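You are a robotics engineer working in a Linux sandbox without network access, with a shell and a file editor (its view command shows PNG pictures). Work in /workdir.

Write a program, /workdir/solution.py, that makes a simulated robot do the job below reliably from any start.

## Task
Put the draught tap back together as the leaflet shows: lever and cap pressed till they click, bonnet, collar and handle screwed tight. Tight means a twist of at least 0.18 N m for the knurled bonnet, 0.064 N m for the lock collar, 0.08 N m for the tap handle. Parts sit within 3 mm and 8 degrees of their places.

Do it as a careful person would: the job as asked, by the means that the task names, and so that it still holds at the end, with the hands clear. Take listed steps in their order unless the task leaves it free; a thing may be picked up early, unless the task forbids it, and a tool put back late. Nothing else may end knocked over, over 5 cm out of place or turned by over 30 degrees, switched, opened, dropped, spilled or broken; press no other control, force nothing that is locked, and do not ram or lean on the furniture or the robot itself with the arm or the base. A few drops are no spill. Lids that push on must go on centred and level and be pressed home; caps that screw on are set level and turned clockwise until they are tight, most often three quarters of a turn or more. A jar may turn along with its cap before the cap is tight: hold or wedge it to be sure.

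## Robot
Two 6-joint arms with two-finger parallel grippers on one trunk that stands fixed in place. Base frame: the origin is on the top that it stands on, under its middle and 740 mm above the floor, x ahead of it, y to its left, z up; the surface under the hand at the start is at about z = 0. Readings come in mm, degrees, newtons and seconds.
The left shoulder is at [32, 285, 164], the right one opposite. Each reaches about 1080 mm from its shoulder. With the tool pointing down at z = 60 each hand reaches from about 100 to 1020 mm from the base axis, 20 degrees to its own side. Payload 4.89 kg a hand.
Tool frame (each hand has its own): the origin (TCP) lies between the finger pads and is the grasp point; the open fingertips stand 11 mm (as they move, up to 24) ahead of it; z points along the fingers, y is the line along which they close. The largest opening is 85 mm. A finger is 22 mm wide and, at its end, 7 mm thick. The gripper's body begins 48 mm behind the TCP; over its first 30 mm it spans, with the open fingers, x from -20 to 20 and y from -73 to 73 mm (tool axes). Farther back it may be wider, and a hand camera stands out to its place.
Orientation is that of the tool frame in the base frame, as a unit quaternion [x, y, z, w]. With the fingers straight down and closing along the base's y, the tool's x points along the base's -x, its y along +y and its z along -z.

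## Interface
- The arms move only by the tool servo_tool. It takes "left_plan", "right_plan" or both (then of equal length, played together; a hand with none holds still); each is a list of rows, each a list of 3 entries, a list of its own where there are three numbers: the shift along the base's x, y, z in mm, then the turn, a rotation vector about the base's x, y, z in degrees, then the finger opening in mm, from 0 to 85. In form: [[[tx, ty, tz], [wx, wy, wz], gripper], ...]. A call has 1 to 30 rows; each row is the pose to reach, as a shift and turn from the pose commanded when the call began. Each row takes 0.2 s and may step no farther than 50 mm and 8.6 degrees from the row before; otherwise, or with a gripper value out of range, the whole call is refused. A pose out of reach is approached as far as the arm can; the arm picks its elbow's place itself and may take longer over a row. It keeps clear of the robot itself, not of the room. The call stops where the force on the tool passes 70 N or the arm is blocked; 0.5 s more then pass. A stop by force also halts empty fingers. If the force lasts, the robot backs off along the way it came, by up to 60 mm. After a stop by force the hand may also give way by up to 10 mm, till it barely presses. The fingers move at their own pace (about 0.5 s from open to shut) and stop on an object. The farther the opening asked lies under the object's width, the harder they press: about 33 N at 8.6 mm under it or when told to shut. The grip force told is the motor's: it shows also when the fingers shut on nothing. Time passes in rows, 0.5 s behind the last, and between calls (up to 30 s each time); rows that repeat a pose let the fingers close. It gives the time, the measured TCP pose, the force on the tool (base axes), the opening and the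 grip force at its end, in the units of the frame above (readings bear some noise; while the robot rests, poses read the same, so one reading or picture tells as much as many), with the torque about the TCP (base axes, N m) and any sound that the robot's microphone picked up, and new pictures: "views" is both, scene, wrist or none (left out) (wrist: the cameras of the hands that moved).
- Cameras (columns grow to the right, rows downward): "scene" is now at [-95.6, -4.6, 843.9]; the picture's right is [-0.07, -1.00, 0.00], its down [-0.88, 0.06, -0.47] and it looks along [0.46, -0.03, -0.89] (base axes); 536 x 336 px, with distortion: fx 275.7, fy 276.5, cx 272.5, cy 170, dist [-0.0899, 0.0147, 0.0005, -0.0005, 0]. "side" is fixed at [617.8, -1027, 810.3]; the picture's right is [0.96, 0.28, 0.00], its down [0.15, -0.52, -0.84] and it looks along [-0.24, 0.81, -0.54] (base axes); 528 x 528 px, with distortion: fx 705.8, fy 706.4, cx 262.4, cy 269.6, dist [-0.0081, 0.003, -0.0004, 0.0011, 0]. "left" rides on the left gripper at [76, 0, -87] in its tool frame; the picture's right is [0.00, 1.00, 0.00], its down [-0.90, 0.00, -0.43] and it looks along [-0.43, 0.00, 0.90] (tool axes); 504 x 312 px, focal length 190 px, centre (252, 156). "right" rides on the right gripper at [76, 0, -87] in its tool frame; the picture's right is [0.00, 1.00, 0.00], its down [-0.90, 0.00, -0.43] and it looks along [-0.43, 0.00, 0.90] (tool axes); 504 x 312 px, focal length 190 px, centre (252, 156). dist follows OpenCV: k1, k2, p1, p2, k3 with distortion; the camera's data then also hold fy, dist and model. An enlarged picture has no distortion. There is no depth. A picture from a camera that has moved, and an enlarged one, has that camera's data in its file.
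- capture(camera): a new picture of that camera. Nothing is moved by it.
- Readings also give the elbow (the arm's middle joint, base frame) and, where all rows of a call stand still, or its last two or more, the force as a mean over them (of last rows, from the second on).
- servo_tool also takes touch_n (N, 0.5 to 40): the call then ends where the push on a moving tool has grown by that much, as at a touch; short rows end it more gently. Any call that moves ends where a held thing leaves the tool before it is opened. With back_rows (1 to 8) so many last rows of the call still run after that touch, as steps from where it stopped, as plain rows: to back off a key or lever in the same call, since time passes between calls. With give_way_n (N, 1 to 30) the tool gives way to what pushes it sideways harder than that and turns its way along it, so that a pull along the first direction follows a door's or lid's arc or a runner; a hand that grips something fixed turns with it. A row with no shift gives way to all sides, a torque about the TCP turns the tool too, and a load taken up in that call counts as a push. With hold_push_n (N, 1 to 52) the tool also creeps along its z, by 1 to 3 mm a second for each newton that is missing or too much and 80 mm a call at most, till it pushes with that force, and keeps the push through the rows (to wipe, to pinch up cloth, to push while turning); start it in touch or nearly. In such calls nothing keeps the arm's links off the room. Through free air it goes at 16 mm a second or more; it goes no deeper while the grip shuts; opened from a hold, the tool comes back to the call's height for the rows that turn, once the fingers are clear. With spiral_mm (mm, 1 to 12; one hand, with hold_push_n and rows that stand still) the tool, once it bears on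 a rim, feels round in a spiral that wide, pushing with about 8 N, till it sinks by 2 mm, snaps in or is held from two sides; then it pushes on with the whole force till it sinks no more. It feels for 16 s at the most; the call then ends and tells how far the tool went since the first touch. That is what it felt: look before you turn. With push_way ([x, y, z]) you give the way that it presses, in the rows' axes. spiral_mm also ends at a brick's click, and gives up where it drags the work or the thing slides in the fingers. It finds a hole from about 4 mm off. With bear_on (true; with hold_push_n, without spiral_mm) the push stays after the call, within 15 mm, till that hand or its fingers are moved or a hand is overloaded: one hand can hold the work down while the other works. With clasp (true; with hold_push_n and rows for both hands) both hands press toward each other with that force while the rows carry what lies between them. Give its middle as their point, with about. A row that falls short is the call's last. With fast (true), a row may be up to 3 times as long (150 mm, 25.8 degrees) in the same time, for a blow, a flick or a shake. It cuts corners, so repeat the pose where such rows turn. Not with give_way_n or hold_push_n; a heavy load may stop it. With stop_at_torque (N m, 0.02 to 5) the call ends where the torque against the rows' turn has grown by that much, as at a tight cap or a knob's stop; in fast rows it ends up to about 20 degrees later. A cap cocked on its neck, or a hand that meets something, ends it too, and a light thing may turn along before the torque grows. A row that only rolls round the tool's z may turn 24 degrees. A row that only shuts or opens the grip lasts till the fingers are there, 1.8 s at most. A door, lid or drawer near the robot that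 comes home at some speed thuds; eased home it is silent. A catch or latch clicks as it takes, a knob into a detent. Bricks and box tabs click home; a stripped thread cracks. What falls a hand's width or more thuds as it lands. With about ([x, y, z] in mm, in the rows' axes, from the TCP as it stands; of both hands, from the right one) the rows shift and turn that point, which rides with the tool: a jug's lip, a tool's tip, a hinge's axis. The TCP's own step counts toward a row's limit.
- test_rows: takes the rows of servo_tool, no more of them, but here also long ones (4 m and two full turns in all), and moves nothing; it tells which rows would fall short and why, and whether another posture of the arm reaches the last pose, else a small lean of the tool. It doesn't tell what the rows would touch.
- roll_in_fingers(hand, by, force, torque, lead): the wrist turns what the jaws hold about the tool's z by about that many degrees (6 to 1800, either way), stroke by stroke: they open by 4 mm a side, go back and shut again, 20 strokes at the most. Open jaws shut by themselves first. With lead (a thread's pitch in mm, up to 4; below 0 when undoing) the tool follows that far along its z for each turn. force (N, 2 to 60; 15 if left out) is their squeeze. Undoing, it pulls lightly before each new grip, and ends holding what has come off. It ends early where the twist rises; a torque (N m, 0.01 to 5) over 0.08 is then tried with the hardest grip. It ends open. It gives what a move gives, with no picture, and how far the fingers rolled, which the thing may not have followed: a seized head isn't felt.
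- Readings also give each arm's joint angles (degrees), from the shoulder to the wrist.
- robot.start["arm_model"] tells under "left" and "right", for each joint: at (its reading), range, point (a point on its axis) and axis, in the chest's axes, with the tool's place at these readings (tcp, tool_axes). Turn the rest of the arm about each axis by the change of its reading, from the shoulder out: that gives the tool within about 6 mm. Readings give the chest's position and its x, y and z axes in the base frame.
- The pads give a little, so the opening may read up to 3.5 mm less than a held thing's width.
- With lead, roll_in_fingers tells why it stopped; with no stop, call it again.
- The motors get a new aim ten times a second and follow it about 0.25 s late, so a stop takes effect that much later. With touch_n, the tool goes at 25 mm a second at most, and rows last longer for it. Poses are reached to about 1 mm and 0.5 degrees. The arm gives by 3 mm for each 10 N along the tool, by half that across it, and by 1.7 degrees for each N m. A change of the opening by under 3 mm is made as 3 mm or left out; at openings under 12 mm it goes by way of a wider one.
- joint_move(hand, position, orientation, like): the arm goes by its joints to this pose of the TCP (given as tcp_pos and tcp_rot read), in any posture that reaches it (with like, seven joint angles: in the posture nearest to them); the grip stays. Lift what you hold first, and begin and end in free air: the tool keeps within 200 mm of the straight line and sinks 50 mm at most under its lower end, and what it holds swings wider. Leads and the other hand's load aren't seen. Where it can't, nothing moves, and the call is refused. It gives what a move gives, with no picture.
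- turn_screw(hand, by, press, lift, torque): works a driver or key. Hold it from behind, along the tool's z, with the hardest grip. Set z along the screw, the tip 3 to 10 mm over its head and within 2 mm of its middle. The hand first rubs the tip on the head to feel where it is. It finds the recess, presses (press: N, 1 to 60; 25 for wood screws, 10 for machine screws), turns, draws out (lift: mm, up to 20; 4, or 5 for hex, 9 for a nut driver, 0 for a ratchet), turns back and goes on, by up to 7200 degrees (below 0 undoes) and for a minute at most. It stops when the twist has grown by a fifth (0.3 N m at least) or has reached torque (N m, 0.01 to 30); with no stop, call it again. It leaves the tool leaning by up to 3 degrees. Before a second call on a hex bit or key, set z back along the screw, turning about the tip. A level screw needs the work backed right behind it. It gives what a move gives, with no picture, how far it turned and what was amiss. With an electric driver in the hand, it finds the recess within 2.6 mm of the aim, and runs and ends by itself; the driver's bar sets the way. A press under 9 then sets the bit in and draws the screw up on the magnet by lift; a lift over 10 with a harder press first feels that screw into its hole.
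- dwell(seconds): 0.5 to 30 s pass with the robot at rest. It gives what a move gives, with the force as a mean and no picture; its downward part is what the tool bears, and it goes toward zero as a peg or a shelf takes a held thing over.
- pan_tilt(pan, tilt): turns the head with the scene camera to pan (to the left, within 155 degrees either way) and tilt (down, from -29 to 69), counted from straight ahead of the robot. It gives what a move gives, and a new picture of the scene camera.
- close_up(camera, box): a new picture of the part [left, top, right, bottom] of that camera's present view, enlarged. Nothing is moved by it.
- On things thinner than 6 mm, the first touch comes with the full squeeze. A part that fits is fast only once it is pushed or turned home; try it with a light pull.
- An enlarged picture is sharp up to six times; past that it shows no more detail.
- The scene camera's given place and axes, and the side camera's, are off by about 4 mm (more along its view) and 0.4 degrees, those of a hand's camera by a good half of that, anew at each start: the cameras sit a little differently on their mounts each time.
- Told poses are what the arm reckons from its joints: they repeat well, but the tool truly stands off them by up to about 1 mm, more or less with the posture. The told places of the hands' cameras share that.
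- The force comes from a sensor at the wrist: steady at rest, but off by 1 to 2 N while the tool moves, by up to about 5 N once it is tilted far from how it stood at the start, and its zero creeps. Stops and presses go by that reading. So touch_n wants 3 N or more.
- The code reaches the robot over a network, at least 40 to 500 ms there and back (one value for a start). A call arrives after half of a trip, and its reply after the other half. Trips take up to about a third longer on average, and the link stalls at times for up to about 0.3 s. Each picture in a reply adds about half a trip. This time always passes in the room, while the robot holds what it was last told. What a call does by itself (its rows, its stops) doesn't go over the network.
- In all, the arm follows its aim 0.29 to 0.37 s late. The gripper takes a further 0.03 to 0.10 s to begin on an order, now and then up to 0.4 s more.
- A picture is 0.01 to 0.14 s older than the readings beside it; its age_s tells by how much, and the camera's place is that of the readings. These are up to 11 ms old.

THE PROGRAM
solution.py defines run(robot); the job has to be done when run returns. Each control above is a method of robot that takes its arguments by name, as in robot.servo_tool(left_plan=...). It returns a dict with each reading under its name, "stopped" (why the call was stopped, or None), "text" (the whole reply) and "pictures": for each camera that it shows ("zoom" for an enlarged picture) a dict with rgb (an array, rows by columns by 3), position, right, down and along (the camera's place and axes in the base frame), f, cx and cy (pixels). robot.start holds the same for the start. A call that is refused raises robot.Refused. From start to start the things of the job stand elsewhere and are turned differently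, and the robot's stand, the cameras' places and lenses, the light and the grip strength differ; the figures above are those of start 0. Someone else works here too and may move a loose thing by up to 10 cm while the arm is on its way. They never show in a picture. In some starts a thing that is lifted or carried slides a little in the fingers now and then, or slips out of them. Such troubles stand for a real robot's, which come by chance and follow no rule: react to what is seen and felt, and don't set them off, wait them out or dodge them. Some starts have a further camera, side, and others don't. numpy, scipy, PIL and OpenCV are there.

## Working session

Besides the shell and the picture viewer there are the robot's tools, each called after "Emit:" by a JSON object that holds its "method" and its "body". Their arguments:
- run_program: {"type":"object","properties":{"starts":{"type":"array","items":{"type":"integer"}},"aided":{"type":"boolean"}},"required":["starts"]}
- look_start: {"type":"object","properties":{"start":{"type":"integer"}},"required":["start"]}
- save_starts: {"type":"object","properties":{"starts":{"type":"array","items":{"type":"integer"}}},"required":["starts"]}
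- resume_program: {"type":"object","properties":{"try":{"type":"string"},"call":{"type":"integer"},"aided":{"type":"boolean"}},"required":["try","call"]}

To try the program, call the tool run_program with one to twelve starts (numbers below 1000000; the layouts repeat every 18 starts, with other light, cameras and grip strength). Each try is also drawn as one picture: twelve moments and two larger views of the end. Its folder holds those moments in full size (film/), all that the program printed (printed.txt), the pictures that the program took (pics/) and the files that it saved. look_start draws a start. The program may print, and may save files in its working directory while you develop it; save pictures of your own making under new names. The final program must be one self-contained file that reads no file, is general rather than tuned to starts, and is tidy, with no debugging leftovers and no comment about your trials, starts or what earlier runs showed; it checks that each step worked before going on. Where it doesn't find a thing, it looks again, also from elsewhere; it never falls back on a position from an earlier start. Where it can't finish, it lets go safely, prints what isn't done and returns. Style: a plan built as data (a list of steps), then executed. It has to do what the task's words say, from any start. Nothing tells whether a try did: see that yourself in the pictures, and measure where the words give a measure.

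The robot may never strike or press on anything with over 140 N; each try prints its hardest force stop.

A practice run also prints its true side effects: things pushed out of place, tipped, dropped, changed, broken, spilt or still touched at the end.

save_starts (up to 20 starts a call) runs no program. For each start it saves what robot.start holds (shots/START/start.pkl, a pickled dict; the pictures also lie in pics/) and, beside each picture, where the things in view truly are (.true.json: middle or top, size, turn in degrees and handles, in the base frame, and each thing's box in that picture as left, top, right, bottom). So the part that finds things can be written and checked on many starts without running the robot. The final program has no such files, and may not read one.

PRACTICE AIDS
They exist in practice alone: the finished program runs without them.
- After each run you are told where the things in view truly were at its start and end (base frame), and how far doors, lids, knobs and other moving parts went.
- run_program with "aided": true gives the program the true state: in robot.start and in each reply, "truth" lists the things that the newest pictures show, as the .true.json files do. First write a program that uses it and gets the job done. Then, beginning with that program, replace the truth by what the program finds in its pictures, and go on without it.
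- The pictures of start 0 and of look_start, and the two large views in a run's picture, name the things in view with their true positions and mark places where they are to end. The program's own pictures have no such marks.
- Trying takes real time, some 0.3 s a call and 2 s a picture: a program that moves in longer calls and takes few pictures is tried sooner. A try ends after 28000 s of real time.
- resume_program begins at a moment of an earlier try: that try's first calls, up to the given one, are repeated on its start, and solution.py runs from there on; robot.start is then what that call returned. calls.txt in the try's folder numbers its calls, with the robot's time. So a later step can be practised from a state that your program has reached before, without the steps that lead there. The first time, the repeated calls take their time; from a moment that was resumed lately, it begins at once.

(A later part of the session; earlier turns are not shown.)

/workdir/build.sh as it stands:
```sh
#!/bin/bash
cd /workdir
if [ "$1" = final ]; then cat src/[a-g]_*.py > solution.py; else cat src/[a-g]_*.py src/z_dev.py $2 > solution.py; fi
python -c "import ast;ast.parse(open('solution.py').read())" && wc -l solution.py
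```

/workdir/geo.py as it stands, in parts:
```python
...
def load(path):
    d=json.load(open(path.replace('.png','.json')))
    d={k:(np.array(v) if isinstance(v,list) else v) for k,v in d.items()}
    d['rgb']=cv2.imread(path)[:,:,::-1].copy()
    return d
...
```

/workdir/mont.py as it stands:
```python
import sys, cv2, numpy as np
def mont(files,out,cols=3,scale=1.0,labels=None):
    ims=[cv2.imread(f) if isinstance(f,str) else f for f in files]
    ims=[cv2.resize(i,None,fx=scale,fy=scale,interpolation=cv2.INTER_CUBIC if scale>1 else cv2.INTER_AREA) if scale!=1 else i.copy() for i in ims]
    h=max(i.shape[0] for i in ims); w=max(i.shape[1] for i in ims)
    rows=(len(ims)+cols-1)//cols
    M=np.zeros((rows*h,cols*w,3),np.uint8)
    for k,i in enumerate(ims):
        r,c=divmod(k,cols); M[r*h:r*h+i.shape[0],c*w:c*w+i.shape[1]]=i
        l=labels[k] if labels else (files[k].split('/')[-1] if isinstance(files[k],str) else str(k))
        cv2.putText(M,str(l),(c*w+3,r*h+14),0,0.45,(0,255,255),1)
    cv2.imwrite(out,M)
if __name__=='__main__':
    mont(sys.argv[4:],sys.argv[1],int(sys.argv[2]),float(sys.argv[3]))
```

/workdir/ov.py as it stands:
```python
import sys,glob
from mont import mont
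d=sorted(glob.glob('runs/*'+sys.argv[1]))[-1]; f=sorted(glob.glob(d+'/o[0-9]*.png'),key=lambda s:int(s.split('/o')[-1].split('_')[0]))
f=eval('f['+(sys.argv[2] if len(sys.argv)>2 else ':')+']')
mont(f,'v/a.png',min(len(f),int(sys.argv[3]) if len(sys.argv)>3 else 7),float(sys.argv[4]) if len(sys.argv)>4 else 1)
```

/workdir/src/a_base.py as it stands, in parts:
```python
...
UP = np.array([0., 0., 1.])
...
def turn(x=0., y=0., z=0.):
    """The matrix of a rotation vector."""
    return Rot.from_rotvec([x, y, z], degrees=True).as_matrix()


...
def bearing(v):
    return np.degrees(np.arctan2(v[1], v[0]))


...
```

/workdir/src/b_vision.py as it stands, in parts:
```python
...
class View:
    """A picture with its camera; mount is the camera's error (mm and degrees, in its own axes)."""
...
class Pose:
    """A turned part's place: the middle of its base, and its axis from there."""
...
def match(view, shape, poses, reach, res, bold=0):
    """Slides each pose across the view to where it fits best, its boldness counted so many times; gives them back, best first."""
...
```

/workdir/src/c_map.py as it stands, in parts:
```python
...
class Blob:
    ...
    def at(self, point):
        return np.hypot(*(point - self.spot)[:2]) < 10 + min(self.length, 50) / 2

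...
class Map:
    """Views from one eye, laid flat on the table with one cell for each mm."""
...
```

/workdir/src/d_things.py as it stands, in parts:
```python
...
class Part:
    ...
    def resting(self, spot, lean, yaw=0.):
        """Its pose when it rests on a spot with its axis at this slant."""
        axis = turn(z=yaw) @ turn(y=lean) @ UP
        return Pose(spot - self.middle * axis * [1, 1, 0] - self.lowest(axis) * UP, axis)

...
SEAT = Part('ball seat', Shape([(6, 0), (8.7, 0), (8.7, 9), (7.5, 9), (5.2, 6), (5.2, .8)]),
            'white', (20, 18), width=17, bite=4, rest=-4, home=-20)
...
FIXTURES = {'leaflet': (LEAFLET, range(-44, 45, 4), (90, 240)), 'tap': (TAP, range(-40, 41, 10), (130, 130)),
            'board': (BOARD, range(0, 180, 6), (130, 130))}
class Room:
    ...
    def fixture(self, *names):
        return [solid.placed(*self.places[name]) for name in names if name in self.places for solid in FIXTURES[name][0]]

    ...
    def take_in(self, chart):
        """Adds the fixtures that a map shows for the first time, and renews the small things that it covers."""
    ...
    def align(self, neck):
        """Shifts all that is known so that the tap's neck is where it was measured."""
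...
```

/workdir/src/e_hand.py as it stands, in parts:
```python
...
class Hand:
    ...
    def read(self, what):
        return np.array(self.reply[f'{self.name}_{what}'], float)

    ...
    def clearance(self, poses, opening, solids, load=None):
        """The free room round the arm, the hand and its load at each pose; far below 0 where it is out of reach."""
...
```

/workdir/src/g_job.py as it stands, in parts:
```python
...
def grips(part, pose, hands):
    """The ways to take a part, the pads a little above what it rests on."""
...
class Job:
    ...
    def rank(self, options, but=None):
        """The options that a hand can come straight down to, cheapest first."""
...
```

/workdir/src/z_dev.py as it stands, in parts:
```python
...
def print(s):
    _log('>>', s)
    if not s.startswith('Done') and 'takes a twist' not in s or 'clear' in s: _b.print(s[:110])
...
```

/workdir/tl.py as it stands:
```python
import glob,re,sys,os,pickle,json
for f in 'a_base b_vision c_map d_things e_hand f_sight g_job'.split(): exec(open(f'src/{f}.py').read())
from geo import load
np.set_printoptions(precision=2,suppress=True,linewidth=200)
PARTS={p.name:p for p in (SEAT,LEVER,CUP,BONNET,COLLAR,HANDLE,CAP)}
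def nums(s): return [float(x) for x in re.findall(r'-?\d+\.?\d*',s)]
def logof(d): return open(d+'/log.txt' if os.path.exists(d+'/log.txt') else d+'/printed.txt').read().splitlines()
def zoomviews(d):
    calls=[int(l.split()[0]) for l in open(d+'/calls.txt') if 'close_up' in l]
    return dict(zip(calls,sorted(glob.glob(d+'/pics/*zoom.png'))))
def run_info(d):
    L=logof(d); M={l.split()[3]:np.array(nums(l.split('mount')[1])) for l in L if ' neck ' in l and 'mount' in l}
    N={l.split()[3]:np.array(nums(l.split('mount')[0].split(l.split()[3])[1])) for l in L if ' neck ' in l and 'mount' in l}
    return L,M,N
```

```bash
cd /workdir && cat x_drop.py; ./build.sh dev x_drop.py
```

```text
_fit = Job.fit
def _fit2(job, part, drive):
    rng = _S.setdefault('rng', np.random.default_rng(int(job.robot.start['right_tcp_pos'][0] * 10)))
    if part is not LEVER:
      with suppress(Slip):
        job.left_at = None
        job.fetch(part); hand = job.hand
        spots = np.array([(x, y, 0.) for x in range(160, 420, 30) for y in range(-320, 321, 40) if y * hand.side > -60 and np.hypot(x - 32, abs(y) - 285) > 300])
        room = np.min([s.distance(spots + 8 * UP) for s in job.room.solids()], axis=0)
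        pitch = rng.choice([55, -55]); opts = [Option(-r, hand, s + UP * rng.uniform(70, 100), aim(y, pitch), hand.gap) for s, r in zip(spots, room) if r > 60 for y in range(0, 360, 45)]
        job.go_to(opts); hand.part = hand.held = None; hand.fingers(50); hand.shift(40 * UP)
        job.robot.dwell(seconds=3); job.robot.capture(camera=hand.name)
        _log('dropped', part.name, pitch, hand.pos.round(), _truth(part)); _b.print('dropped', part.name, _truth(part) and _truth(part)[1])
        job.room.blobs.append(Blob(hand.pos * [1, 1, 0] + 9 * UP, 0, *part.looks, False, {t: float(t == part.tint) for t in ('blue', 'yellow', 'red', 'white', 'black')}))
    _fit(job, part, drive)
Job.fit = _fit2
1503 solution.py
```

Emit:
{"method": "run_program", "body": {"starts": [68,57,65,109,112,115,117,121], "aided": true}}

```text
start 68: the program ran to its end; ended at 1089 s after 632 calls; force stops 0; side effects: none; picture: runs/048_start68/film.png
truly, at the start (base frame, mm): ball seat middle [439.0, 30.0, 5.0], turned 138.0 degrees; bearing cup middle [354.0, -133.0, 5.0], turned 26.0 degrees; ball lever middle [344.0, -251.0, 16.0], turned -58.0 degrees; knurled bonnet middle [237.0, 1.0, 9.0], turned -139.0 degrees; lock collar middle [445.0, 90.0, 5.0], turned -139.0 degrees; tap handle middle [317.0, -282.0, 58.0], turned -100.0 degrees; handle cap middle [309.0, -133.0, 10.0], turned -163.0 degrees; tap leaflet middle [585.0, -9.0, 133.0], turned -92.0 degrees; drying board middle [323.0, -247.0, 14.0], turned -100.0 degrees
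truly, at the end (base frame, mm): ball seat middle [325.0, -30.0, 103.0], turned 88.0 degrees; bearing cup middle [325.0, -30.0, 119.0], turned -57.0 degrees; ball lever middle [325.0, -30.0, 122.0], turned 173.0 degrees; knurled bonnet middle [325.0, -30.0, 118.0], turned 55.0 degrees; lock collar middle [325.0, -30.0, 134.0], turned -55.0 degrees; tap handle middle [325.0, -30.0, 186.0], turned 168.0 degrees; handle cap middle [325.0, -30.0, 236.0], turned 40.0 degrees; drying board middle [323.0, -247.0, 14.0], turned -100.0 degrees
dropped ball seat 0
dropped bearing cup 90
dropped bonnet 180
dropped lock collar 180
lock collar: the lock collar's thread did not take, so it may be upside down; trying again
dropped handle 88
dropped cap 0
Done: move the hands clear.

start 57: the program ran to its end; ended at 1166 s after 651 calls; force stops 0; side effects: none; picture: runs/048_start57/film.png
truly, at the start (base frame, mm): ball seat middle [179.0, 209.0, 5.0], turned 141.0 degrees; bearing cup middle [188.0, -27.0, 5.0], turned -35.0 degrees; ball lever middle [264.0, 142.0, 6.0], turned -87.0 degrees; knurled bonnet middle [-30.0, 160.0, 9.0], turned 137.0 degrees; lock collar middle [324.0, 216.0, 5.0], turned -63.0 degrees; tap handle middle [214.0, -172.0, 58.0], turned -72.0 degrees; handle cap middle [49.0, -115.0, 10.0], turned -50.0 degrees; tap leaflet middle [524.0, 142.0, 133.0], turned -94.0 degrees
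truly, at the end (base frame, mm): ball seat middle [225.0, 70.0, 104.0], turned 129.0 degrees; bearing cup middle [225.0, 70.0, 119.0], turned 154.0 degrees; ball lever middle [225.0, 70.0, 122.0], turned 50.0 degrees; knurled bonnet middle [225.0, 70.0, 118.0], turned -11.0 degrees; lock collar middle [225.0, 70.0, 134.0], turned 125.0 degrees; tap handle middle [225.0, 70.0, 186.0], turned 84.0 degrees; handle cap middle [225.0, 70.0, 236.0], turned 101.0 degrees; tap leaflet middle [524.0, 142.0, 133.0], turned -94.0 degrees
dropped ball seat 90
dropped bearing cup 180
dropped bonnet 180
dropped lock collar 180
lock collar: the lock collar is no longer as it was seen; looking again
lock collar: the lock collar's thread did not take, so it may be upside down; trying again
dropped handle 88
handle: it slipped out of the fingers; looking for it
Done: move the hands clear.

start 65: the program ran to its end; ended at 1171 s after 699 calls; force stops 0; side effects: none; picture: runs/048_start65/film.png
truly, at the start (base frame, mm): ball seat middle [223.0, 290.0, 5.0], turned 17.0 degrees; bearing cup middle [311.0, -306.0, 5.0], turned 108.0 degrees; ball lever middle [366.0, 22.0, 6.0], turned 29.0 degrees; knurled bonnet middle [411.0, 155.0, 9.0], turned 113.0 degrees; lock collar middle [411.0, 100.0, 5.0], turned 171.0 degrees; tap handle middle [307.0, -167.0, 58.0], turned -96.0 degrees; handle cap middle [407.0, -45.0, 10.0], turned 101.0 degrees; tap leaflet middle [581.0, 112.0, 133.0], turned -85.0 degrees; drying board middle [310.0, -132.0, 14.0], turned -96.0 degrees
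truly, at the end (base frame, mm): ball seat middle [275.0, 70.0, 103.0], turned -47.0 degrees; bearing cup middle [275.0, 70.0, 119.0], turned 81.0 degrees; ball lever middle [275.0, 70.0, 122.0], turned -114.0 degrees; knurled bonnet middle [275.0, 70.0, 118.0], turned -22.0 degrees; lock collar middle [275.0, 70.0, 134.0], turned 139.0 degrees; tap handle middle [275.0, 70.0, 186.0], turned 36.0 degrees; handle cap middle [275.0, 70.0, 236.0], turned 39.0 degrees; tap leaflet middle [581.0, 112.0, 133.0], turned -85.0 degrees
dropped ball seat 0
ball seat: the ball seat is no longer as it was seen; looking again
dropped bearing cup 0
bonnet: no hand can get at the bonnet; looking again
bonnet: no hand can get at the bonnet; looking again
bonnet: the fingers met something on their way down to the bonnet; looking again
dropped bonnet 90
bonnet: no hand can get at the bonnet; looking again
bonnet: no hand can get at the bonnet; looking again
bonnet: the fingers met something on their way down to the bonnet; looking again
bonnet: no hand can get at the bonnet; looking again
bonnet: the fingers met something on their way down to the bonnet; looking again
bonnet: the bonnet is no longer as it was seen; looking again
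dropped lock collar 0
dropped handle 88
dropped cap 0
Done: move the hands clear.

start 109: the program ran to its end; ended at 1407 s after 785 calls; force stops 0; side effects: none; picture: runs/048_start109/film.png
truly, at the start (base frame, mm): ball seat middle [196.0, 116.0, 5.0], turned 62.0 degrees; bearing cup middle [184.0, -139.0, 5.0], turned 170.0 degrees; ball lever middle [361.0, -133.0, 16.0], turned 177.0 degrees; knurled bonnet middle [163.0, 219.0, 9.0], turned -81.0 degrees; lock collar middle [292.0, 168.0, 5.0], turned -37.0 degrees; tap handle middle [324.0, -164.0, 58.0], turned -115.0 degrees; handle cap middle [388.0, 78.0, 10.0], turned 176.0 degrees; tap leaflet middle [542.0, 116.0, 133.0], turned -90.0 degrees; drying board middle [339.0, -132.0, 14.0], turned -115.0 degrees
truly, at the end (base frame, mm): ball seat middle [275.0, 70.0, 103.0], turned -40.0 degrees; bearing cup middle [275.0, 70.0, 119.0], turned 43.0 degrees; ball lever middle [275.0, 70.0, 122.0], turned 86.0 degrees; knurled bonnet middle [275.0, 70.0, 118.0], turned 87.0 degrees; lock collar middle [275.0, 70.0, 134.0], turned -130.0 degrees; tap handle middle [275.0, 70.0, 186.0], turned -15.0 degrees; handle cap middle [275.0, 70.0, 236.0], turned -168.0 degrees; tap leaflet middle [542.0, 116.0, 133.0], turned -90.0 degrees
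dropped ball seat 180
ball seat: it slipped out of the fingers; looking for it
ball lever: it slipped out of the fingers; looking for it
dropped bearing cup 0
bearing cup: it slipped out of the fingers; looking for it
bearing cup: no hand can get at the bearing cup; looking again
bearing cup: no hand can get at the bearing cup; looking again
bearing cup: it slipped out of the fingers; looking for it
dropped bonnet 180
bonnet: the bonnet is no longer as it was seen; looking again
bonnet: it slipped out of the fingers; looking for it
bonnet: it slipped out of the fingers; looking for it
dropped lock collar 180
lock collar: the lock collar's thread did not take, so it may be upside down; trying again
dropped handle 88
dropped cap 0
Done: move the hands clear.

start 112: the program ran to its end; ended at 1200 s after 657 calls; force stops 0; side effects: none; picture: runs/048_start112/film.png
truly, at the start (base frame, mm): ball seat middle [409.0, -15.0, 5.0], turned 137.0 degrees; bearing cup middle [451.0, -60.0, 5.0], turned 111.0 degrees; ball lever middle [419.0, 155.0, 6.0], turned 123.0 degrees; knurled bonnet middle [131.0, 135.0, 9.0], turned 56.0 degrees; tap handle middle [409.0, -197.0, 58.0], turned -100.0 degrees; handle cap middle [223.0, 62.0, 10.0], turned -129.0 degrees; tap leaflet middle [609.0, 48.0, 133.0], turned -80.0 degrees; drying board middle [415.0, -163.0, 14.0], turned -100.0 degrees
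truly, at the end (base frame, mm): ball seat middle [325.0, 20.0, 104.0], turned 43.0 degrees; bearing cup middle [325.0, 20.0, 119.0], turned 100.0 degrees; ball lever middle [325.0, 20.0, 122.0], turned 10.0 degrees; knurled bonnet middle [325.0, 20.0, 118.0], turned -129.0 degrees; tap handle middle [325.0, 20.0, 186.0], turned 58.0 degrees; handle cap middle [325.0, 20.0, 236.0], turned -95.0 degrees
dropped ball seat 180
dropped bearing cup 180
dropped bonnet 180
bonnet: the bonnet is no longer as it was seen; looking again
dropped lock collar 0
dropped handle 88
handle: the handle is no longer as it was seen; looking again
handle: no hand can get at the handle; looking again
handle: no hand can get at the handle; looking again
handle: no hand can get at the handle; looking again
handle: no hand can get at the handle; looking again
handle: no hand can get at the handle; looking again
handle: no hand can get at the handle; looking again
handle: no hand can get at the handle; looking again
dropped cap 180
Done: move the hands clear.

start 115: the program ran to its end; ended at 1202 s after 693 calls; force stops 1, the hardest at 70 N; side effects: none; picture: runs/048_start115/film.png
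truly, at the start (base frame, mm): ball seat middle [390.0, 223.0, 5.0], turned 80.0 degrees; bearing cup middle [435.0, -30.0, 5.0], turned 120.0 degrees; ball lever middle [175.0, -119.0, 6.0], turned -102.0 degrees; knurled bonnet middle [188.0, 50.0, 9.0], turned 158.0 degrees; lock collar middle [482.0, -15.0, 5.0], turned 84.0 degrees; tap handle middle [416.0, -209.0, 58.0], turned -87.0 degrees; handle cap middle [304.0, -186.0, 10.0], turned 33.0 degrees; drying board middle [415.0, -174.0, 14.0], turned -87.0 degrees; tap leaflet middle [637.0, 20.0, 133.0], turned -98.0 degrees
truly, at the end (base frame, mm): ball seat middle [325.0, 20.0, 103.0], turned 72.0 degrees; bearing cup middle [325.0, 20.0, 119.0], turned 56.0 degrees; ball lever middle [325.0, 20.0, 122.0], turned 100.0 degrees; knurled bonnet middle [325.0, 20.0, 118.0], turned -104.0 degrees; lock collar middle [325.0, 20.0, 134.0], turned 2.0 degrees; tap handle middle [325.0, 20.0, 186.0], turned -34.0 degrees; handle cap middle [325.0, 20.0, 236.0], turned -12.0 degrees
dropped ball seat 0
ball seat: the right arm was held up on its way; trying again
ball seat: the fingers closed to 0 mm, not on the ball seat; looking again
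dropped bearing cup 180
dropped bonnet 180
dropped lock collar 180
lock collar: the lock collar's thread did not take, so it may be upside down; trying again
dropped handle 88
handle: the handle is no longer as it was seen; looking again
dropped cap 0
Done: move the hands clear.

start 117: the program ran to its end; ended at 1064 s after 649 calls; force stops 0; side effects: none; picture: runs/048_start117/film.png
truly, at the start (base frame, mm): ball seat middle [310.0, -151.0, 5.0], turned -109.0 degrees; bearing cup middle [180.0, -105.0, 5.0], turned 61.0 degrees; ball lever middle [293.0, -61.0, 12.0], turned -143.0 degrees; knurled bonnet middle [435.0, 139.0, 9.0], turned -13.0 degrees; lock collar middle [435.0, 70.0, 5.0], turned -21.0 degrees; tap handle middle [464.0, -246.0, 58.0], turned -60.0 degrees; handle cap middle [189.0, 67.0, 10.0], turned -48.0 degrees; tap leaflet middle [617.0, 118.0, 133.0], turned -94.0 degrees; drying board middle [446.0, -215.0, 14.0], turned -60.0 degrees
truly, at the end (base frame, mm): ball seat middle [325.0, -30.0, 103.0], turned -109.0 degrees; bearing cup middle [325.0, -30.0, 119.0], turned -23.0 degrees; ball lever middle [325.0, -30.0, 122.0], turned 8.0 degrees; knurled bonnet middle [325.0, -30.0, 118.0], turned 118.0 degrees; lock collar middle [325.0, -30.0, 134.0], turned -43.0 degrees; tap handle middle [325.0, -30.0, 186.0], turned 103.0 degrees; handle cap middle [325.0, -30.0, 236.0], turned -30.0 degrees; drying board middle [446.0, -215.0, 14.0], turned -60.0 degrees
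dropped ball seat 180
dropped bearing cup 0
dropped bonnet 180
bonnet: the bonnet is no longer as it was seen; looking again
bonnet: the bonnet did not go in; trying again
dropped lock collar 0
dropped handle 88
Done: move the hands clear.

start 121: the program ran to its end; ended at 1222 s after 728 calls; force stops 0; side effects: none; picture: runs/048_start121/film.png
truly, at the start (base frame, mm): ball seat middle [274.0, 151.0, 5.0], turned -59.0 degrees; bearing cup middle [256.0, -269.0, 5.0], turned -82.0 degrees; ball lever middle [151.0, -98.0, 6.0], turned -92.0 degrees; knurled bonnet middle [404.0, -3.0, 9.0], turned -70.0 degrees; lock collar middle [397.0, 198.0, 5.0], turned -31.0 degrees; tap handle middle [376.0, -262.0, 58.0], turned -77.0 degrees; handle cap middle [321.0, 84.0, 10.0], turned 0.0 degrees; tap leaflet middle [566.0, 80.0, 133.0], turned -98.0 degrees; drying board middle [368.0, -228.0, 14.0], turned -77.0 degrees
truly, at the end (base frame, mm): ball seat middle [275.0, -30.0, 104.0], turned -179.0 degrees; bearing cup middle [275.0, -30.0, 119.0], turned -109.0 degrees; ball lever middle [275.0, -30.0, 122.0], turned 88.0 degrees; knurled bonnet middle [275.0, -30.0, 118.0], turned -168.0 degrees; lock collar middle [275.0, -30.0, 134.0], turned -136.0 degrees; tap handle middle [275.0, -30.0, 186.0], turned 53.0 degrees; handle cap middle [275.0, -30.0, 236.0], turned -20.0 degrees; drying board middle [368.0, -228.0, 14.0], turned -77.0 degrees
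dropped ball seat 90
ball lever: it slipped out of the fingers; looking for it
bonnet: the bonnet is no longer as it was seen; looking again
dropped bonnet 180
dropped lock collar 180
lock collar: the lock collar's thread did not take, so it may be upside down; trying again
lock collar: it slipped out of the fingers; looking for it
dropped handle 88
dropped cap 177
Done: move the hands clear.
```

```bash
cd /workdir && grep -B8 -A8 "force on the tool" runs/048_start115/log.txt | cut -c1-260; echo; grep -A40 "Done: screw on the bonnet" runs/048_start112/log.txt | grep -v "test_rows\|twist 320" | cut -c1-170 | head -24
```

```text
[75 t118] dropped ball seat -55 [340. 320. 133.] (array([214., 435.,   5.]), 0, 85.0)
[78 t122] pick_out ball seat [340.09 320.    -0.5 ] 28 None
[81 t126] scan [340.09 320.     9.  ] 6
[88 t139] pick_out ball seat [ 419.15 -174.03    9.5 ] 62 None
[91 t144] scan [435.15  19.97   0.  ] 6
[94 t147] pick_out ball seat [348.65  19.97   7.5 ] 62 mid [393.45 -22.66  16.55] slant 103.5 yaw -179 score 0.37
[94 t147] pick_out bonnet [393.45 -22.66   7.04] 8 None
[94 t147] pick_out cap [393.45 -22.66   7.04] 8 None
[96 t154]    ! servo_tool stopped in row 13 (right hand): the force on the tool passed its limit at 70 N (the readings are from after the stop); the commanded pose is now the measured one
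[96 t154] >> ball seat: the right arm was held up on its way; trying again
[99 t156] pick_out ball seat [393.45 -22.66   7.5 ] 28 None
[102 t160] scan [393.45 -22.66  16.55] 7
[105 t164] pick_out ball seat [ 419.15 -174.03    9.5 ] 62 None
[108 t168] scan [435.15  19.97   0.  ] 7
[111 t172] pick_out ball seat [348.65  19.97   7.5 ] 62 mid [396.58 -22.71  16.72] slant 89.3 yaw -2 score 0.44
[115 t180] pin_down mid [396.66 -16.16  16.8 ] slant 90.0 yaw -1 score 0.31
[120 t188] >> ball seat: the fingers closed to 0 mm, not on the ball seat; looking again

[387 t686] >> Done: screw on the bonnet.
[390 t690] pick_out lock collar [312.53 184.1   -0.3 ] 28 mid [316.27 185.56   4.71] slant 0.4 yaw -119 score 0.77
[393 t694] pin_down mid [316.53 185.81   3.73] slant 0.0 yaw -41 score 0.77
[397 t701] took left yaw 120 lean 0 [ 0.18  0.   25.27] F [ 0.1 -0.2 -0.7] Tz 0.00 w 19.7 gf 39.8
[403 t711] dropped lock collar -55 [340. 320. 127.] (array([315., 346.,   5.]), 0, 84.0)
[406 t715] pick_out lock collar [340.15 319.91  -0.3 ] 28 mid [313.41 345.37   3.76] slant 0.9 yaw -28 score 0.66
[413 t730] pin_down mid [313.52 345.38   4.03] slant 0.0 yaw 12 score 0.77
[417 t737] took left yaw 135 lean -0 [-7.19  0.   25.89] F [ 0.3  0.2 -1.1] Tz 0.00 w 19.7 gf 39.5
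[420 t741] in_fingers shift [-0.    0.   -0.29] lean 0.0 score 0.62
[420 t741]    true-est [ 0.38 -0.58 -0.5 ] tilt 0
[421 t746]   push 4 False h 19.50  F [ 0.1 -0.3  0.1] Tz 0.04 w 19.7 gf 40.0
[422 t747]   push 3.5 True h 16.61  F [ 0.3 -0.1  0.4] Tz 0.02 w 19.7 gf 39.8
[422 t747] set on 16.61 (rest 16.8) off [0.46 0.56] F [ 0.3 -0.1  0.4] Tz 0.02 w 19.7 gf 39.8
[444 t808]   twist 162 True h 11.0 F [ 0.7 -0.3  0.3] Tz -0.06 w 20.0 gf 40.0 
[448 t814]   twist 9 True h 11.0 F [0.1 0.  0.4] Tz -0.11 w 19.7 gf 39.7 
[453 t821]   tighten [0.34 0.22]
[453 t821] >> lock collar: it takes a twist of 0.22 N m
[458 t825] on_tap -0.27 true (array([325.,  20., 134.]), 0, 67.0) score 0.67 off [-0.28  0.02] slant 0.0
[458 t825] >> Done: screw on the lock collar.
[464 t837] pick_out handle [ 417.85 -204.93    9.7 ] 28 mid [ 409.16 -196.94   56.78] slant 0.4 yaw -88 score 0.61
[467 t841] pin_down mid [ 409.08 -197.21   58.17] slant 0.0 yaw 139 score 0.31
[471 t851] took right yaw -120 lean -0 [ 0.2  -0.   78.73] F [ 0.3  0.7 -1.2] Tz -0.02 w 22.4 gf 39.8
[477 t860] dropped handle -55 [ 340. -320.  116.] (array([ 315., -348.,   11.]), 88, -52.0)
[480 t864] pick_out handle [ 340.   -320.09   -0.3 ] 28 mid [ 313.77 -348.3     2.46] slant 88.0 yaw 45 score 0.48
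```

View /workdir/runs/048_start112/film.png

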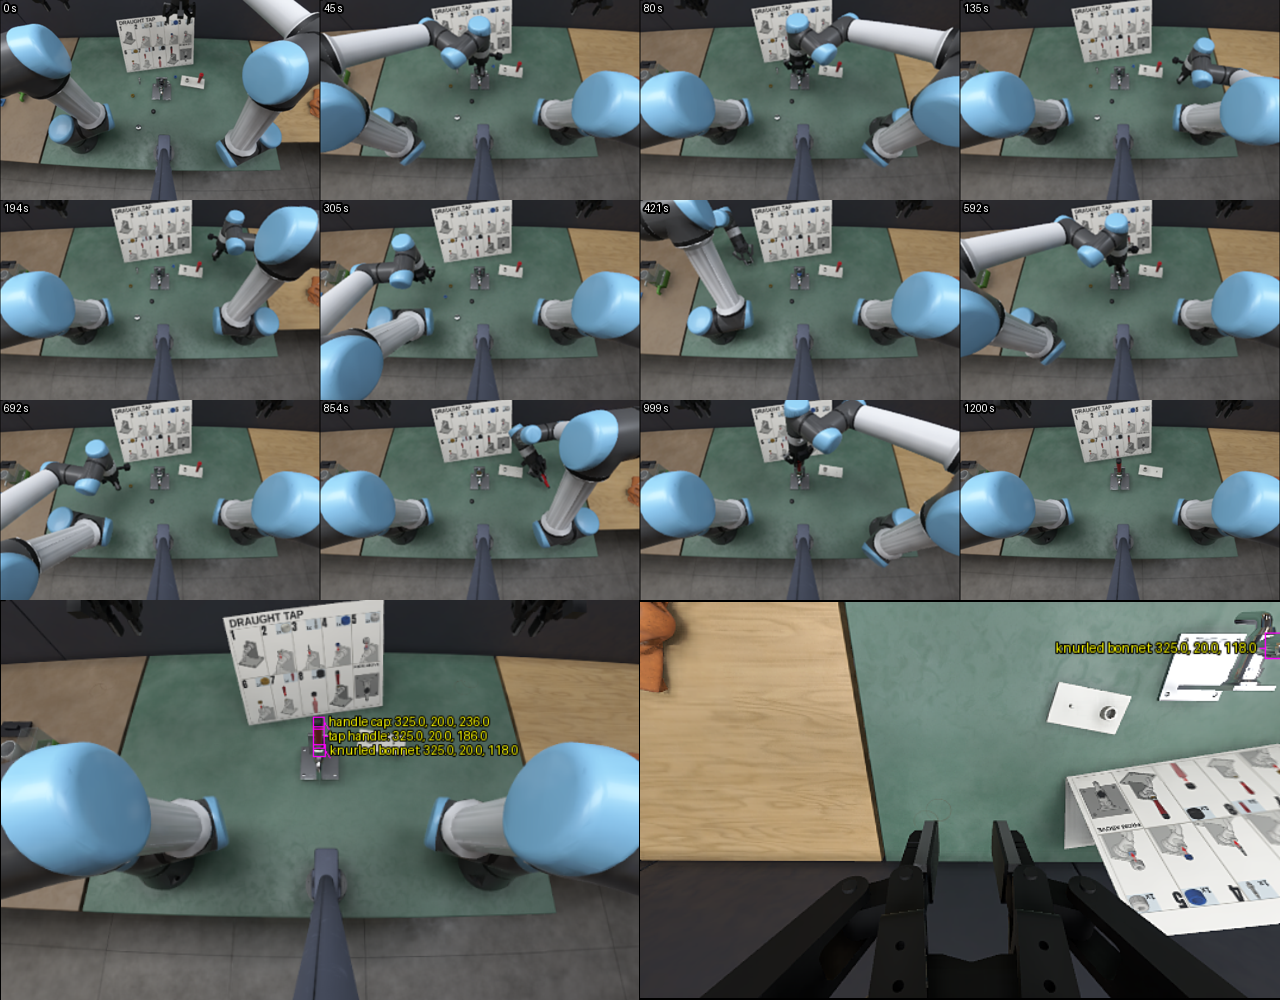

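```bash
cd /workdir && ls runs/048_start115/o0*.png runs/048_start115/o1[0-2]*.png | sed 's/.*\///' | tr '\n' ' '; python ov.py 048_start115 "3:13" 5 .9; grep -h "pick_out ball seat.*slant \(8\|9\|10\)[0-9]\.\|pick_out ball seat.*slant 7[0-9]" runs/04*/log.txt runs/03[5-9]*/log.txt | cut -c1-140; sed -n 93,98p runs/048_start115/calls.txt; head -1 runs/048_start115/log.txt
```

```text
o01_pick.png o02_pin.png o03_pick.png o04_pick.png o05_pick.png o06_pick.png o07_pick.png o08_pick.png o09_pick.png o10_pick.png o11_pin.png o12_pick.png [78 t130] pick_out ball seat [108.   73.   -1.1] 28 mid [107.43  72.91   7.88] slant 89.7 yaw 140 score 0.62
[97 t147] pick_out ball seat [ 420.11 -319.6     0.4 ] 28 mid [ 425.02 -317.44   11.24] slant 89.8 yaw 120 score 0.67
[103 t154] pick_out ball seat [340.25 200.02  -1.3 ] 28 mid [338.85 200.95  10.93] slant 88.3 yaw 59 score 0.62
[136 t210] pick_out ball seat [379.49 279.86  -1.3 ] 28 mid [386.22 278.16  18.34] slant 88.6 yaw 90 score 0.59
[78 t117] pick_out ball seat [248.67 -29.84   8.2 ] 62 mid [294.99 -71.82  17.76] slant 90.1 yaw -2 score 0.35
[115 t168] pick_out ball seat [339.57 200.31  -1.4 ] 28 mid [340.39 199.41  11.07] slant 88.5 yaw 60 score 0.62
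[116 t185] pick_out ball seat [ 460.29 -279.79    0.3 ] 28 mid [ 460.67 -279.03   10.86] slant 90.0 yaw -60 score 0.59
[99 t155] pick_out ball seat [420.38 320.38  -0.4 ] 28 mid [424.74 320.28   9.64] slant 91.1 yaw -90 score 0.67
[103 t156] pick_out ball seat [340.47 200.55  -1.3 ] 28 mid [344.72 196.98  10.37] slant 88.2 yaw 61 score 0.64
[136 t212] pick_out ball seat [380.11 239.91  -1.3 ] 28 mid [379.87 239.55   9.22] slant 87.3 yaw 90 score 0.55
[169 t266] pick_out ball seat [380.61 240.33  -1.3 ] 28 mid [378.51 240.6    9.78] slant 89.8 yaw -90 score 0.57
[101 t181] pick_out ball seat [300.1  159.82  -0.4 ] 28 mid [298.92 159.03  11.58] slant 90.7 yaw 30 score 0.67
[89 t128] pick_out ball seat [248.61 223.88  -0.6 ] 28 mid [249.42 224.8   11.04] slant 88.9 yaw 46 score 0.64
[74 t117] pick_out ball seat [298.14  69.99   7.5 ] 62 mid [345.74 112.17  16.59] slant 89.4 yaw 2 score 0.44
[64 t91] pick_out ball seat [298.3   70.03   7.3 ] 62 mid [339.55  26.65  15.62] slant 86.8 yaw 0 score 0.44
[117 t193] pick_out ball seat [380.48 279.85  -0.3 ] 28 mid [375.11 278.53  10.09] slant 90.7 yaw 90 score 0.67
[95 t163] pick_out ball seat [ 500.48 -319.82   -0.3 ] 28 mid [ 504.58 -319.2     8.41] slant 91.3 yaw -90 score 0.62
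[94 t147] pick_out ball seat [348.65  19.97   7.5 ] 62 mid [393.45 -22.66  16.55] slant 103.5 yaw -179 score 0.37
[111 t172] pick_out ball seat [348.65  19.97   7.5 ] 62 mid [396.58 -22.71  16.72] slant 89.3 yaw -2 score 0.44
[91 t131] pick_out ball seat [340.45 186.69  -0.3 ] 28 mid [340.38 186.95   9.9 ] slant 89.8 yaw -90 score 0.64
[77 t125] pick_out ball seat [339.97 320.33  -0.3 ] 28 mid [328.16 309.3    9.42] slant 90.1 yaw 44 score 0.69
93 146.8 s servo_tool
94 147.0 s close_up
95 150.2 s test_rows
96 153.5 s servo_tool
97 153.8 s test_rows
98 156.4 s servo_tool
[9 t7] survey {'leaflet': (array([552.5,  30.5]), np.float64(-8.0)), 'tap': (array([328.5,  16.5]), np.float64(0.0)), 'board': (array([ 422.5, -177.5]), np.float64(94.0))} 7
```

View /workdir/v/a.png

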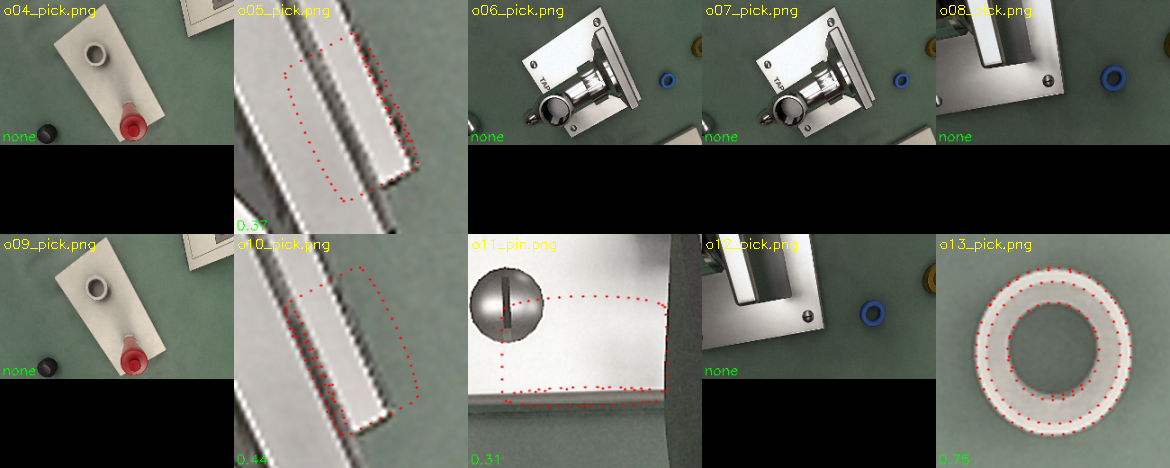

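```bash
cd /workdir && cat > t56.py <<'E'
exec(open("tl.py").read())
import collections
S=collections.defaultdict(list)
for d in sorted(glob.glob('runs/04[4-9]*')+glob.glob('runs/05*')):
    if not os.path.exists(d+'/log.txt'): continue
    L=[l for l in logof(d) if '   !' not in l]
    for i,l in enumerate(L):
        m=re.match(r'\[(\d+) t\d+\] pick_out (.*?) \[(.*?)\] (\d+) mid(.*)',l)
        if not m or m[4]=='8': continue
        nxt=[x for x in L[i+1:i+8] if '] 8 ' not in x]
        took=any(' took ' in x for x in nxt[:3]) and ' pick_out ' not in nxt[0]+nxt[1]
        v=nums(m[5]); pin=[nums(x)[-1] for x in nxt[:2] if 'pin_down mid' in x]
        if took: S[m[2],'lying' if 45<v[3]<135 else 'end'].append((v[5],pin[-1] if pin else 1))
for k,v in sorted(S.items()): print(k,len(v),np.sort([a for a,b in v])[:5],np.median(v,0),np.sort([b for a,b in v])[:5])
E
python t56.py
```

```text
('ball lever', 'lying') 87 [0.27 0.27 0.28 0.3  0.31] [0.41 0.44] [0.28 0.29 0.31 0.35 0.35]
('ball seat', 'end') 89 [0.54 0.54 0.55 0.57 0.58] [0.7  0.64] [0.4  0.4  0.41 0.41 0.42]
('ball seat', 'lying') 12 [0.55 0.57 0.59 0.62 0.62] [0.64 0.57] [0.38 0.42 0.43 0.51 0.53]
('bearing cup', 'end') 71 [0.53 0.54 0.55 0.56 0.56] [0.65 0.6 ] [0.48 0.51 0.51 0.52 0.52]
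('bearing cup', 'lying') 7 [0.43 0.47 0.49 0.51 0.53] [0.51 0.53] [0.4  0.5  0.52 0.53 0.54]
('bonnet', 'end') 80 [0.38 0.39 0.39 0.39 0.4 ] [0.48 0.53] [0.3  0.37 0.42 0.43 0.44]
('bonnet', 'lying') 19 [0.28 0.29 0.3  0.31 0.33] [0.37 0.51] [0.28 0.37 0.38 0.4  0.42]
('cap', 'end') 64 [0.6  0.66 0.66 0.67 0.68] [0.74 0.55] [0.44 0.44 0.45 0.48 0.48]
('cap', 'lying') 10 [0.5  0.53 0.56 0.56 0.57] [0.58 0.58] [0.5  0.55 0.55 0.57 0.57]
('handle', 'end') 57 [0.39 0.41 0.42 0.42 0.51] [0.6  0.42] [0.29 0.3  0.31 0.33 0.33]
('handle', 'lying') 19 [0.36 0.46 0.54 0.54 0.54] [0.56 0.42] [0.31 0.33 0.34 0.35 0.35]
('lock collar', 'end') 95 [0.54 0.54 0.55 0.55 0.59] [0.75 0.66] [0.39 0.45 0.47 0.49 0.49]
('lock collar', 'lying') 10 [0.44 0.47 0.5  0.52 0.54] [0.55 0.62] [0.54 0.54 0.55 0.6  0.61]
```

```bash
cd /workdir && cat > t57.py <<'E'
exec(open("tl.py").read())
import glob
st=pickle.load(open(sorted(glob.glob('shots/*/start.pkl'))[0],'rb'))
class R:
    start=st
    class Refused(Exception): pass
    def test_rows(s,**k): return {'text':''}
job=Job(R()); d='runs/048_start115'; L,M,N=run_info(d); z=zoomviews(d); c=sorted(z)
job.room.take_in(Map([View(load(z[k])) for k in c[:4]])); job.room.align(N['right'])
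pic=load(z[94]); print(pic['position'],pic['down'])
h=job.hands['right']; rot=np.array([pic['right'],pic['down'],pic['along']]).T
yaw=bearing(pic['right'])-90
ax=turn(z=-179)@turn(y=103.5)@UP; mid=np.array([393.45,-22.66,16.55]); part=SEAT; pose=Pose(mid-4.5*ax,ax)
floor=max(job.room.floor(p)[2] for p in (mid,pose.at(4))); rough=part.resting(np.r_[mid[:2],floor],103.5,-179)
ops=job.rank(grips(part,rough,[h]),mid)
for o in ops[:6]:
    col=[(o.pos+UP*u,o.rot) for u in (0,12,30,55,90)]
    print(o.cost,o.pos,'yaw %.0f'%h.yaw(o.pos,o.rot),'z',o.rot[:,2],o.gap,[ [round(float(h.clearance(col,o.gap,[s]).min()),1) for s in job.room.fixture(n)] for n in FIXTURES], h.clearance(col,o.gap,[]).min())
E
python t57.py; python - <<'E'
import json,glob
print(sorted(glob.glob('/workdir/runs/048_start115/film/*'))[:16])
E
```

```text
[360.1  39.7 263.2] [-0.45 -0.78  0.43]
2039.0 [393.56 -28.83  44.78] yaw -89 z [-0.01  0.5  -0.87] 18.0 [[54.6], [11.8, 0.4, 16.8, 54.6, 44.2], [54.6, 54.6, 54.6]] 54.62251325265518
2039.0 [393.56 -28.83  44.78] yaw 91 z [-0.01  0.5  -0.87] 18.0 [[54.6], [11.8, 0.4, 16.8, 54.6, 44.2], [51.7, 54.6, 35.5]] 54.62251325265518
2124.0 [393.46 -23.09  44.53] yaw -89 z [-0.    0.26 -0.97] 13.0 [[58.2], [11.3, 0.7, 15.8, 49.3, 29.3], [58.2, 58.2, 58.2]] 58.15853488738787
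2124.0 [393.46 -23.09  44.53] yaw 91 z [-0.    0.26 -0.97] 13.0 [[58.2], [11.3, 0.7, 15.8, 49.3, 29.3], [58.2, 58.2, 58.2]] 58.15853488738787
2139.0 [393.56 -28.83  44.78] yaw -89 z [-0.01  0.5  -0.87] 13.0 [[54.6], [11.8, 2.1, 18.2, 54.6, 45.5], [54.6, 54.6, 54.6]] 54.569219381653056
2139.0 [393.56 -28.83  44.78] yaw 91 z [-0.01  0.5  -0.87] 13.0 [[54.6], [11.8, 2.1, 18.2, 54.6, 45.5], [51.7, 54.6, 35.5]] 54.569219381653056
['/workdir/runs/048_start115/film/00_0s.png', '/workdir/runs/048_start115/film/01_31s.png', '/workdir/runs/048_start115/film/02_84s.png', '/workdir/runs/048_start115/film/03_126s.png', '/workdir/runs/048_start115/film/04_180s.png', '/workdir/runs/048_start115/film/05_283s.png', '/workdir/runs/048_start115/film/06_394s.png', '/workdir/runs/048_start115/film/07_608s.png', '/workdir/runs/048_start115/film/08_713s.png', '/workdir/runs/048_start115/film/09_837s.png', '/workdir/runs/048_start115/film/10_1034s.png', '/workdir/runs/048_start115/film/11_1202s.png']
```

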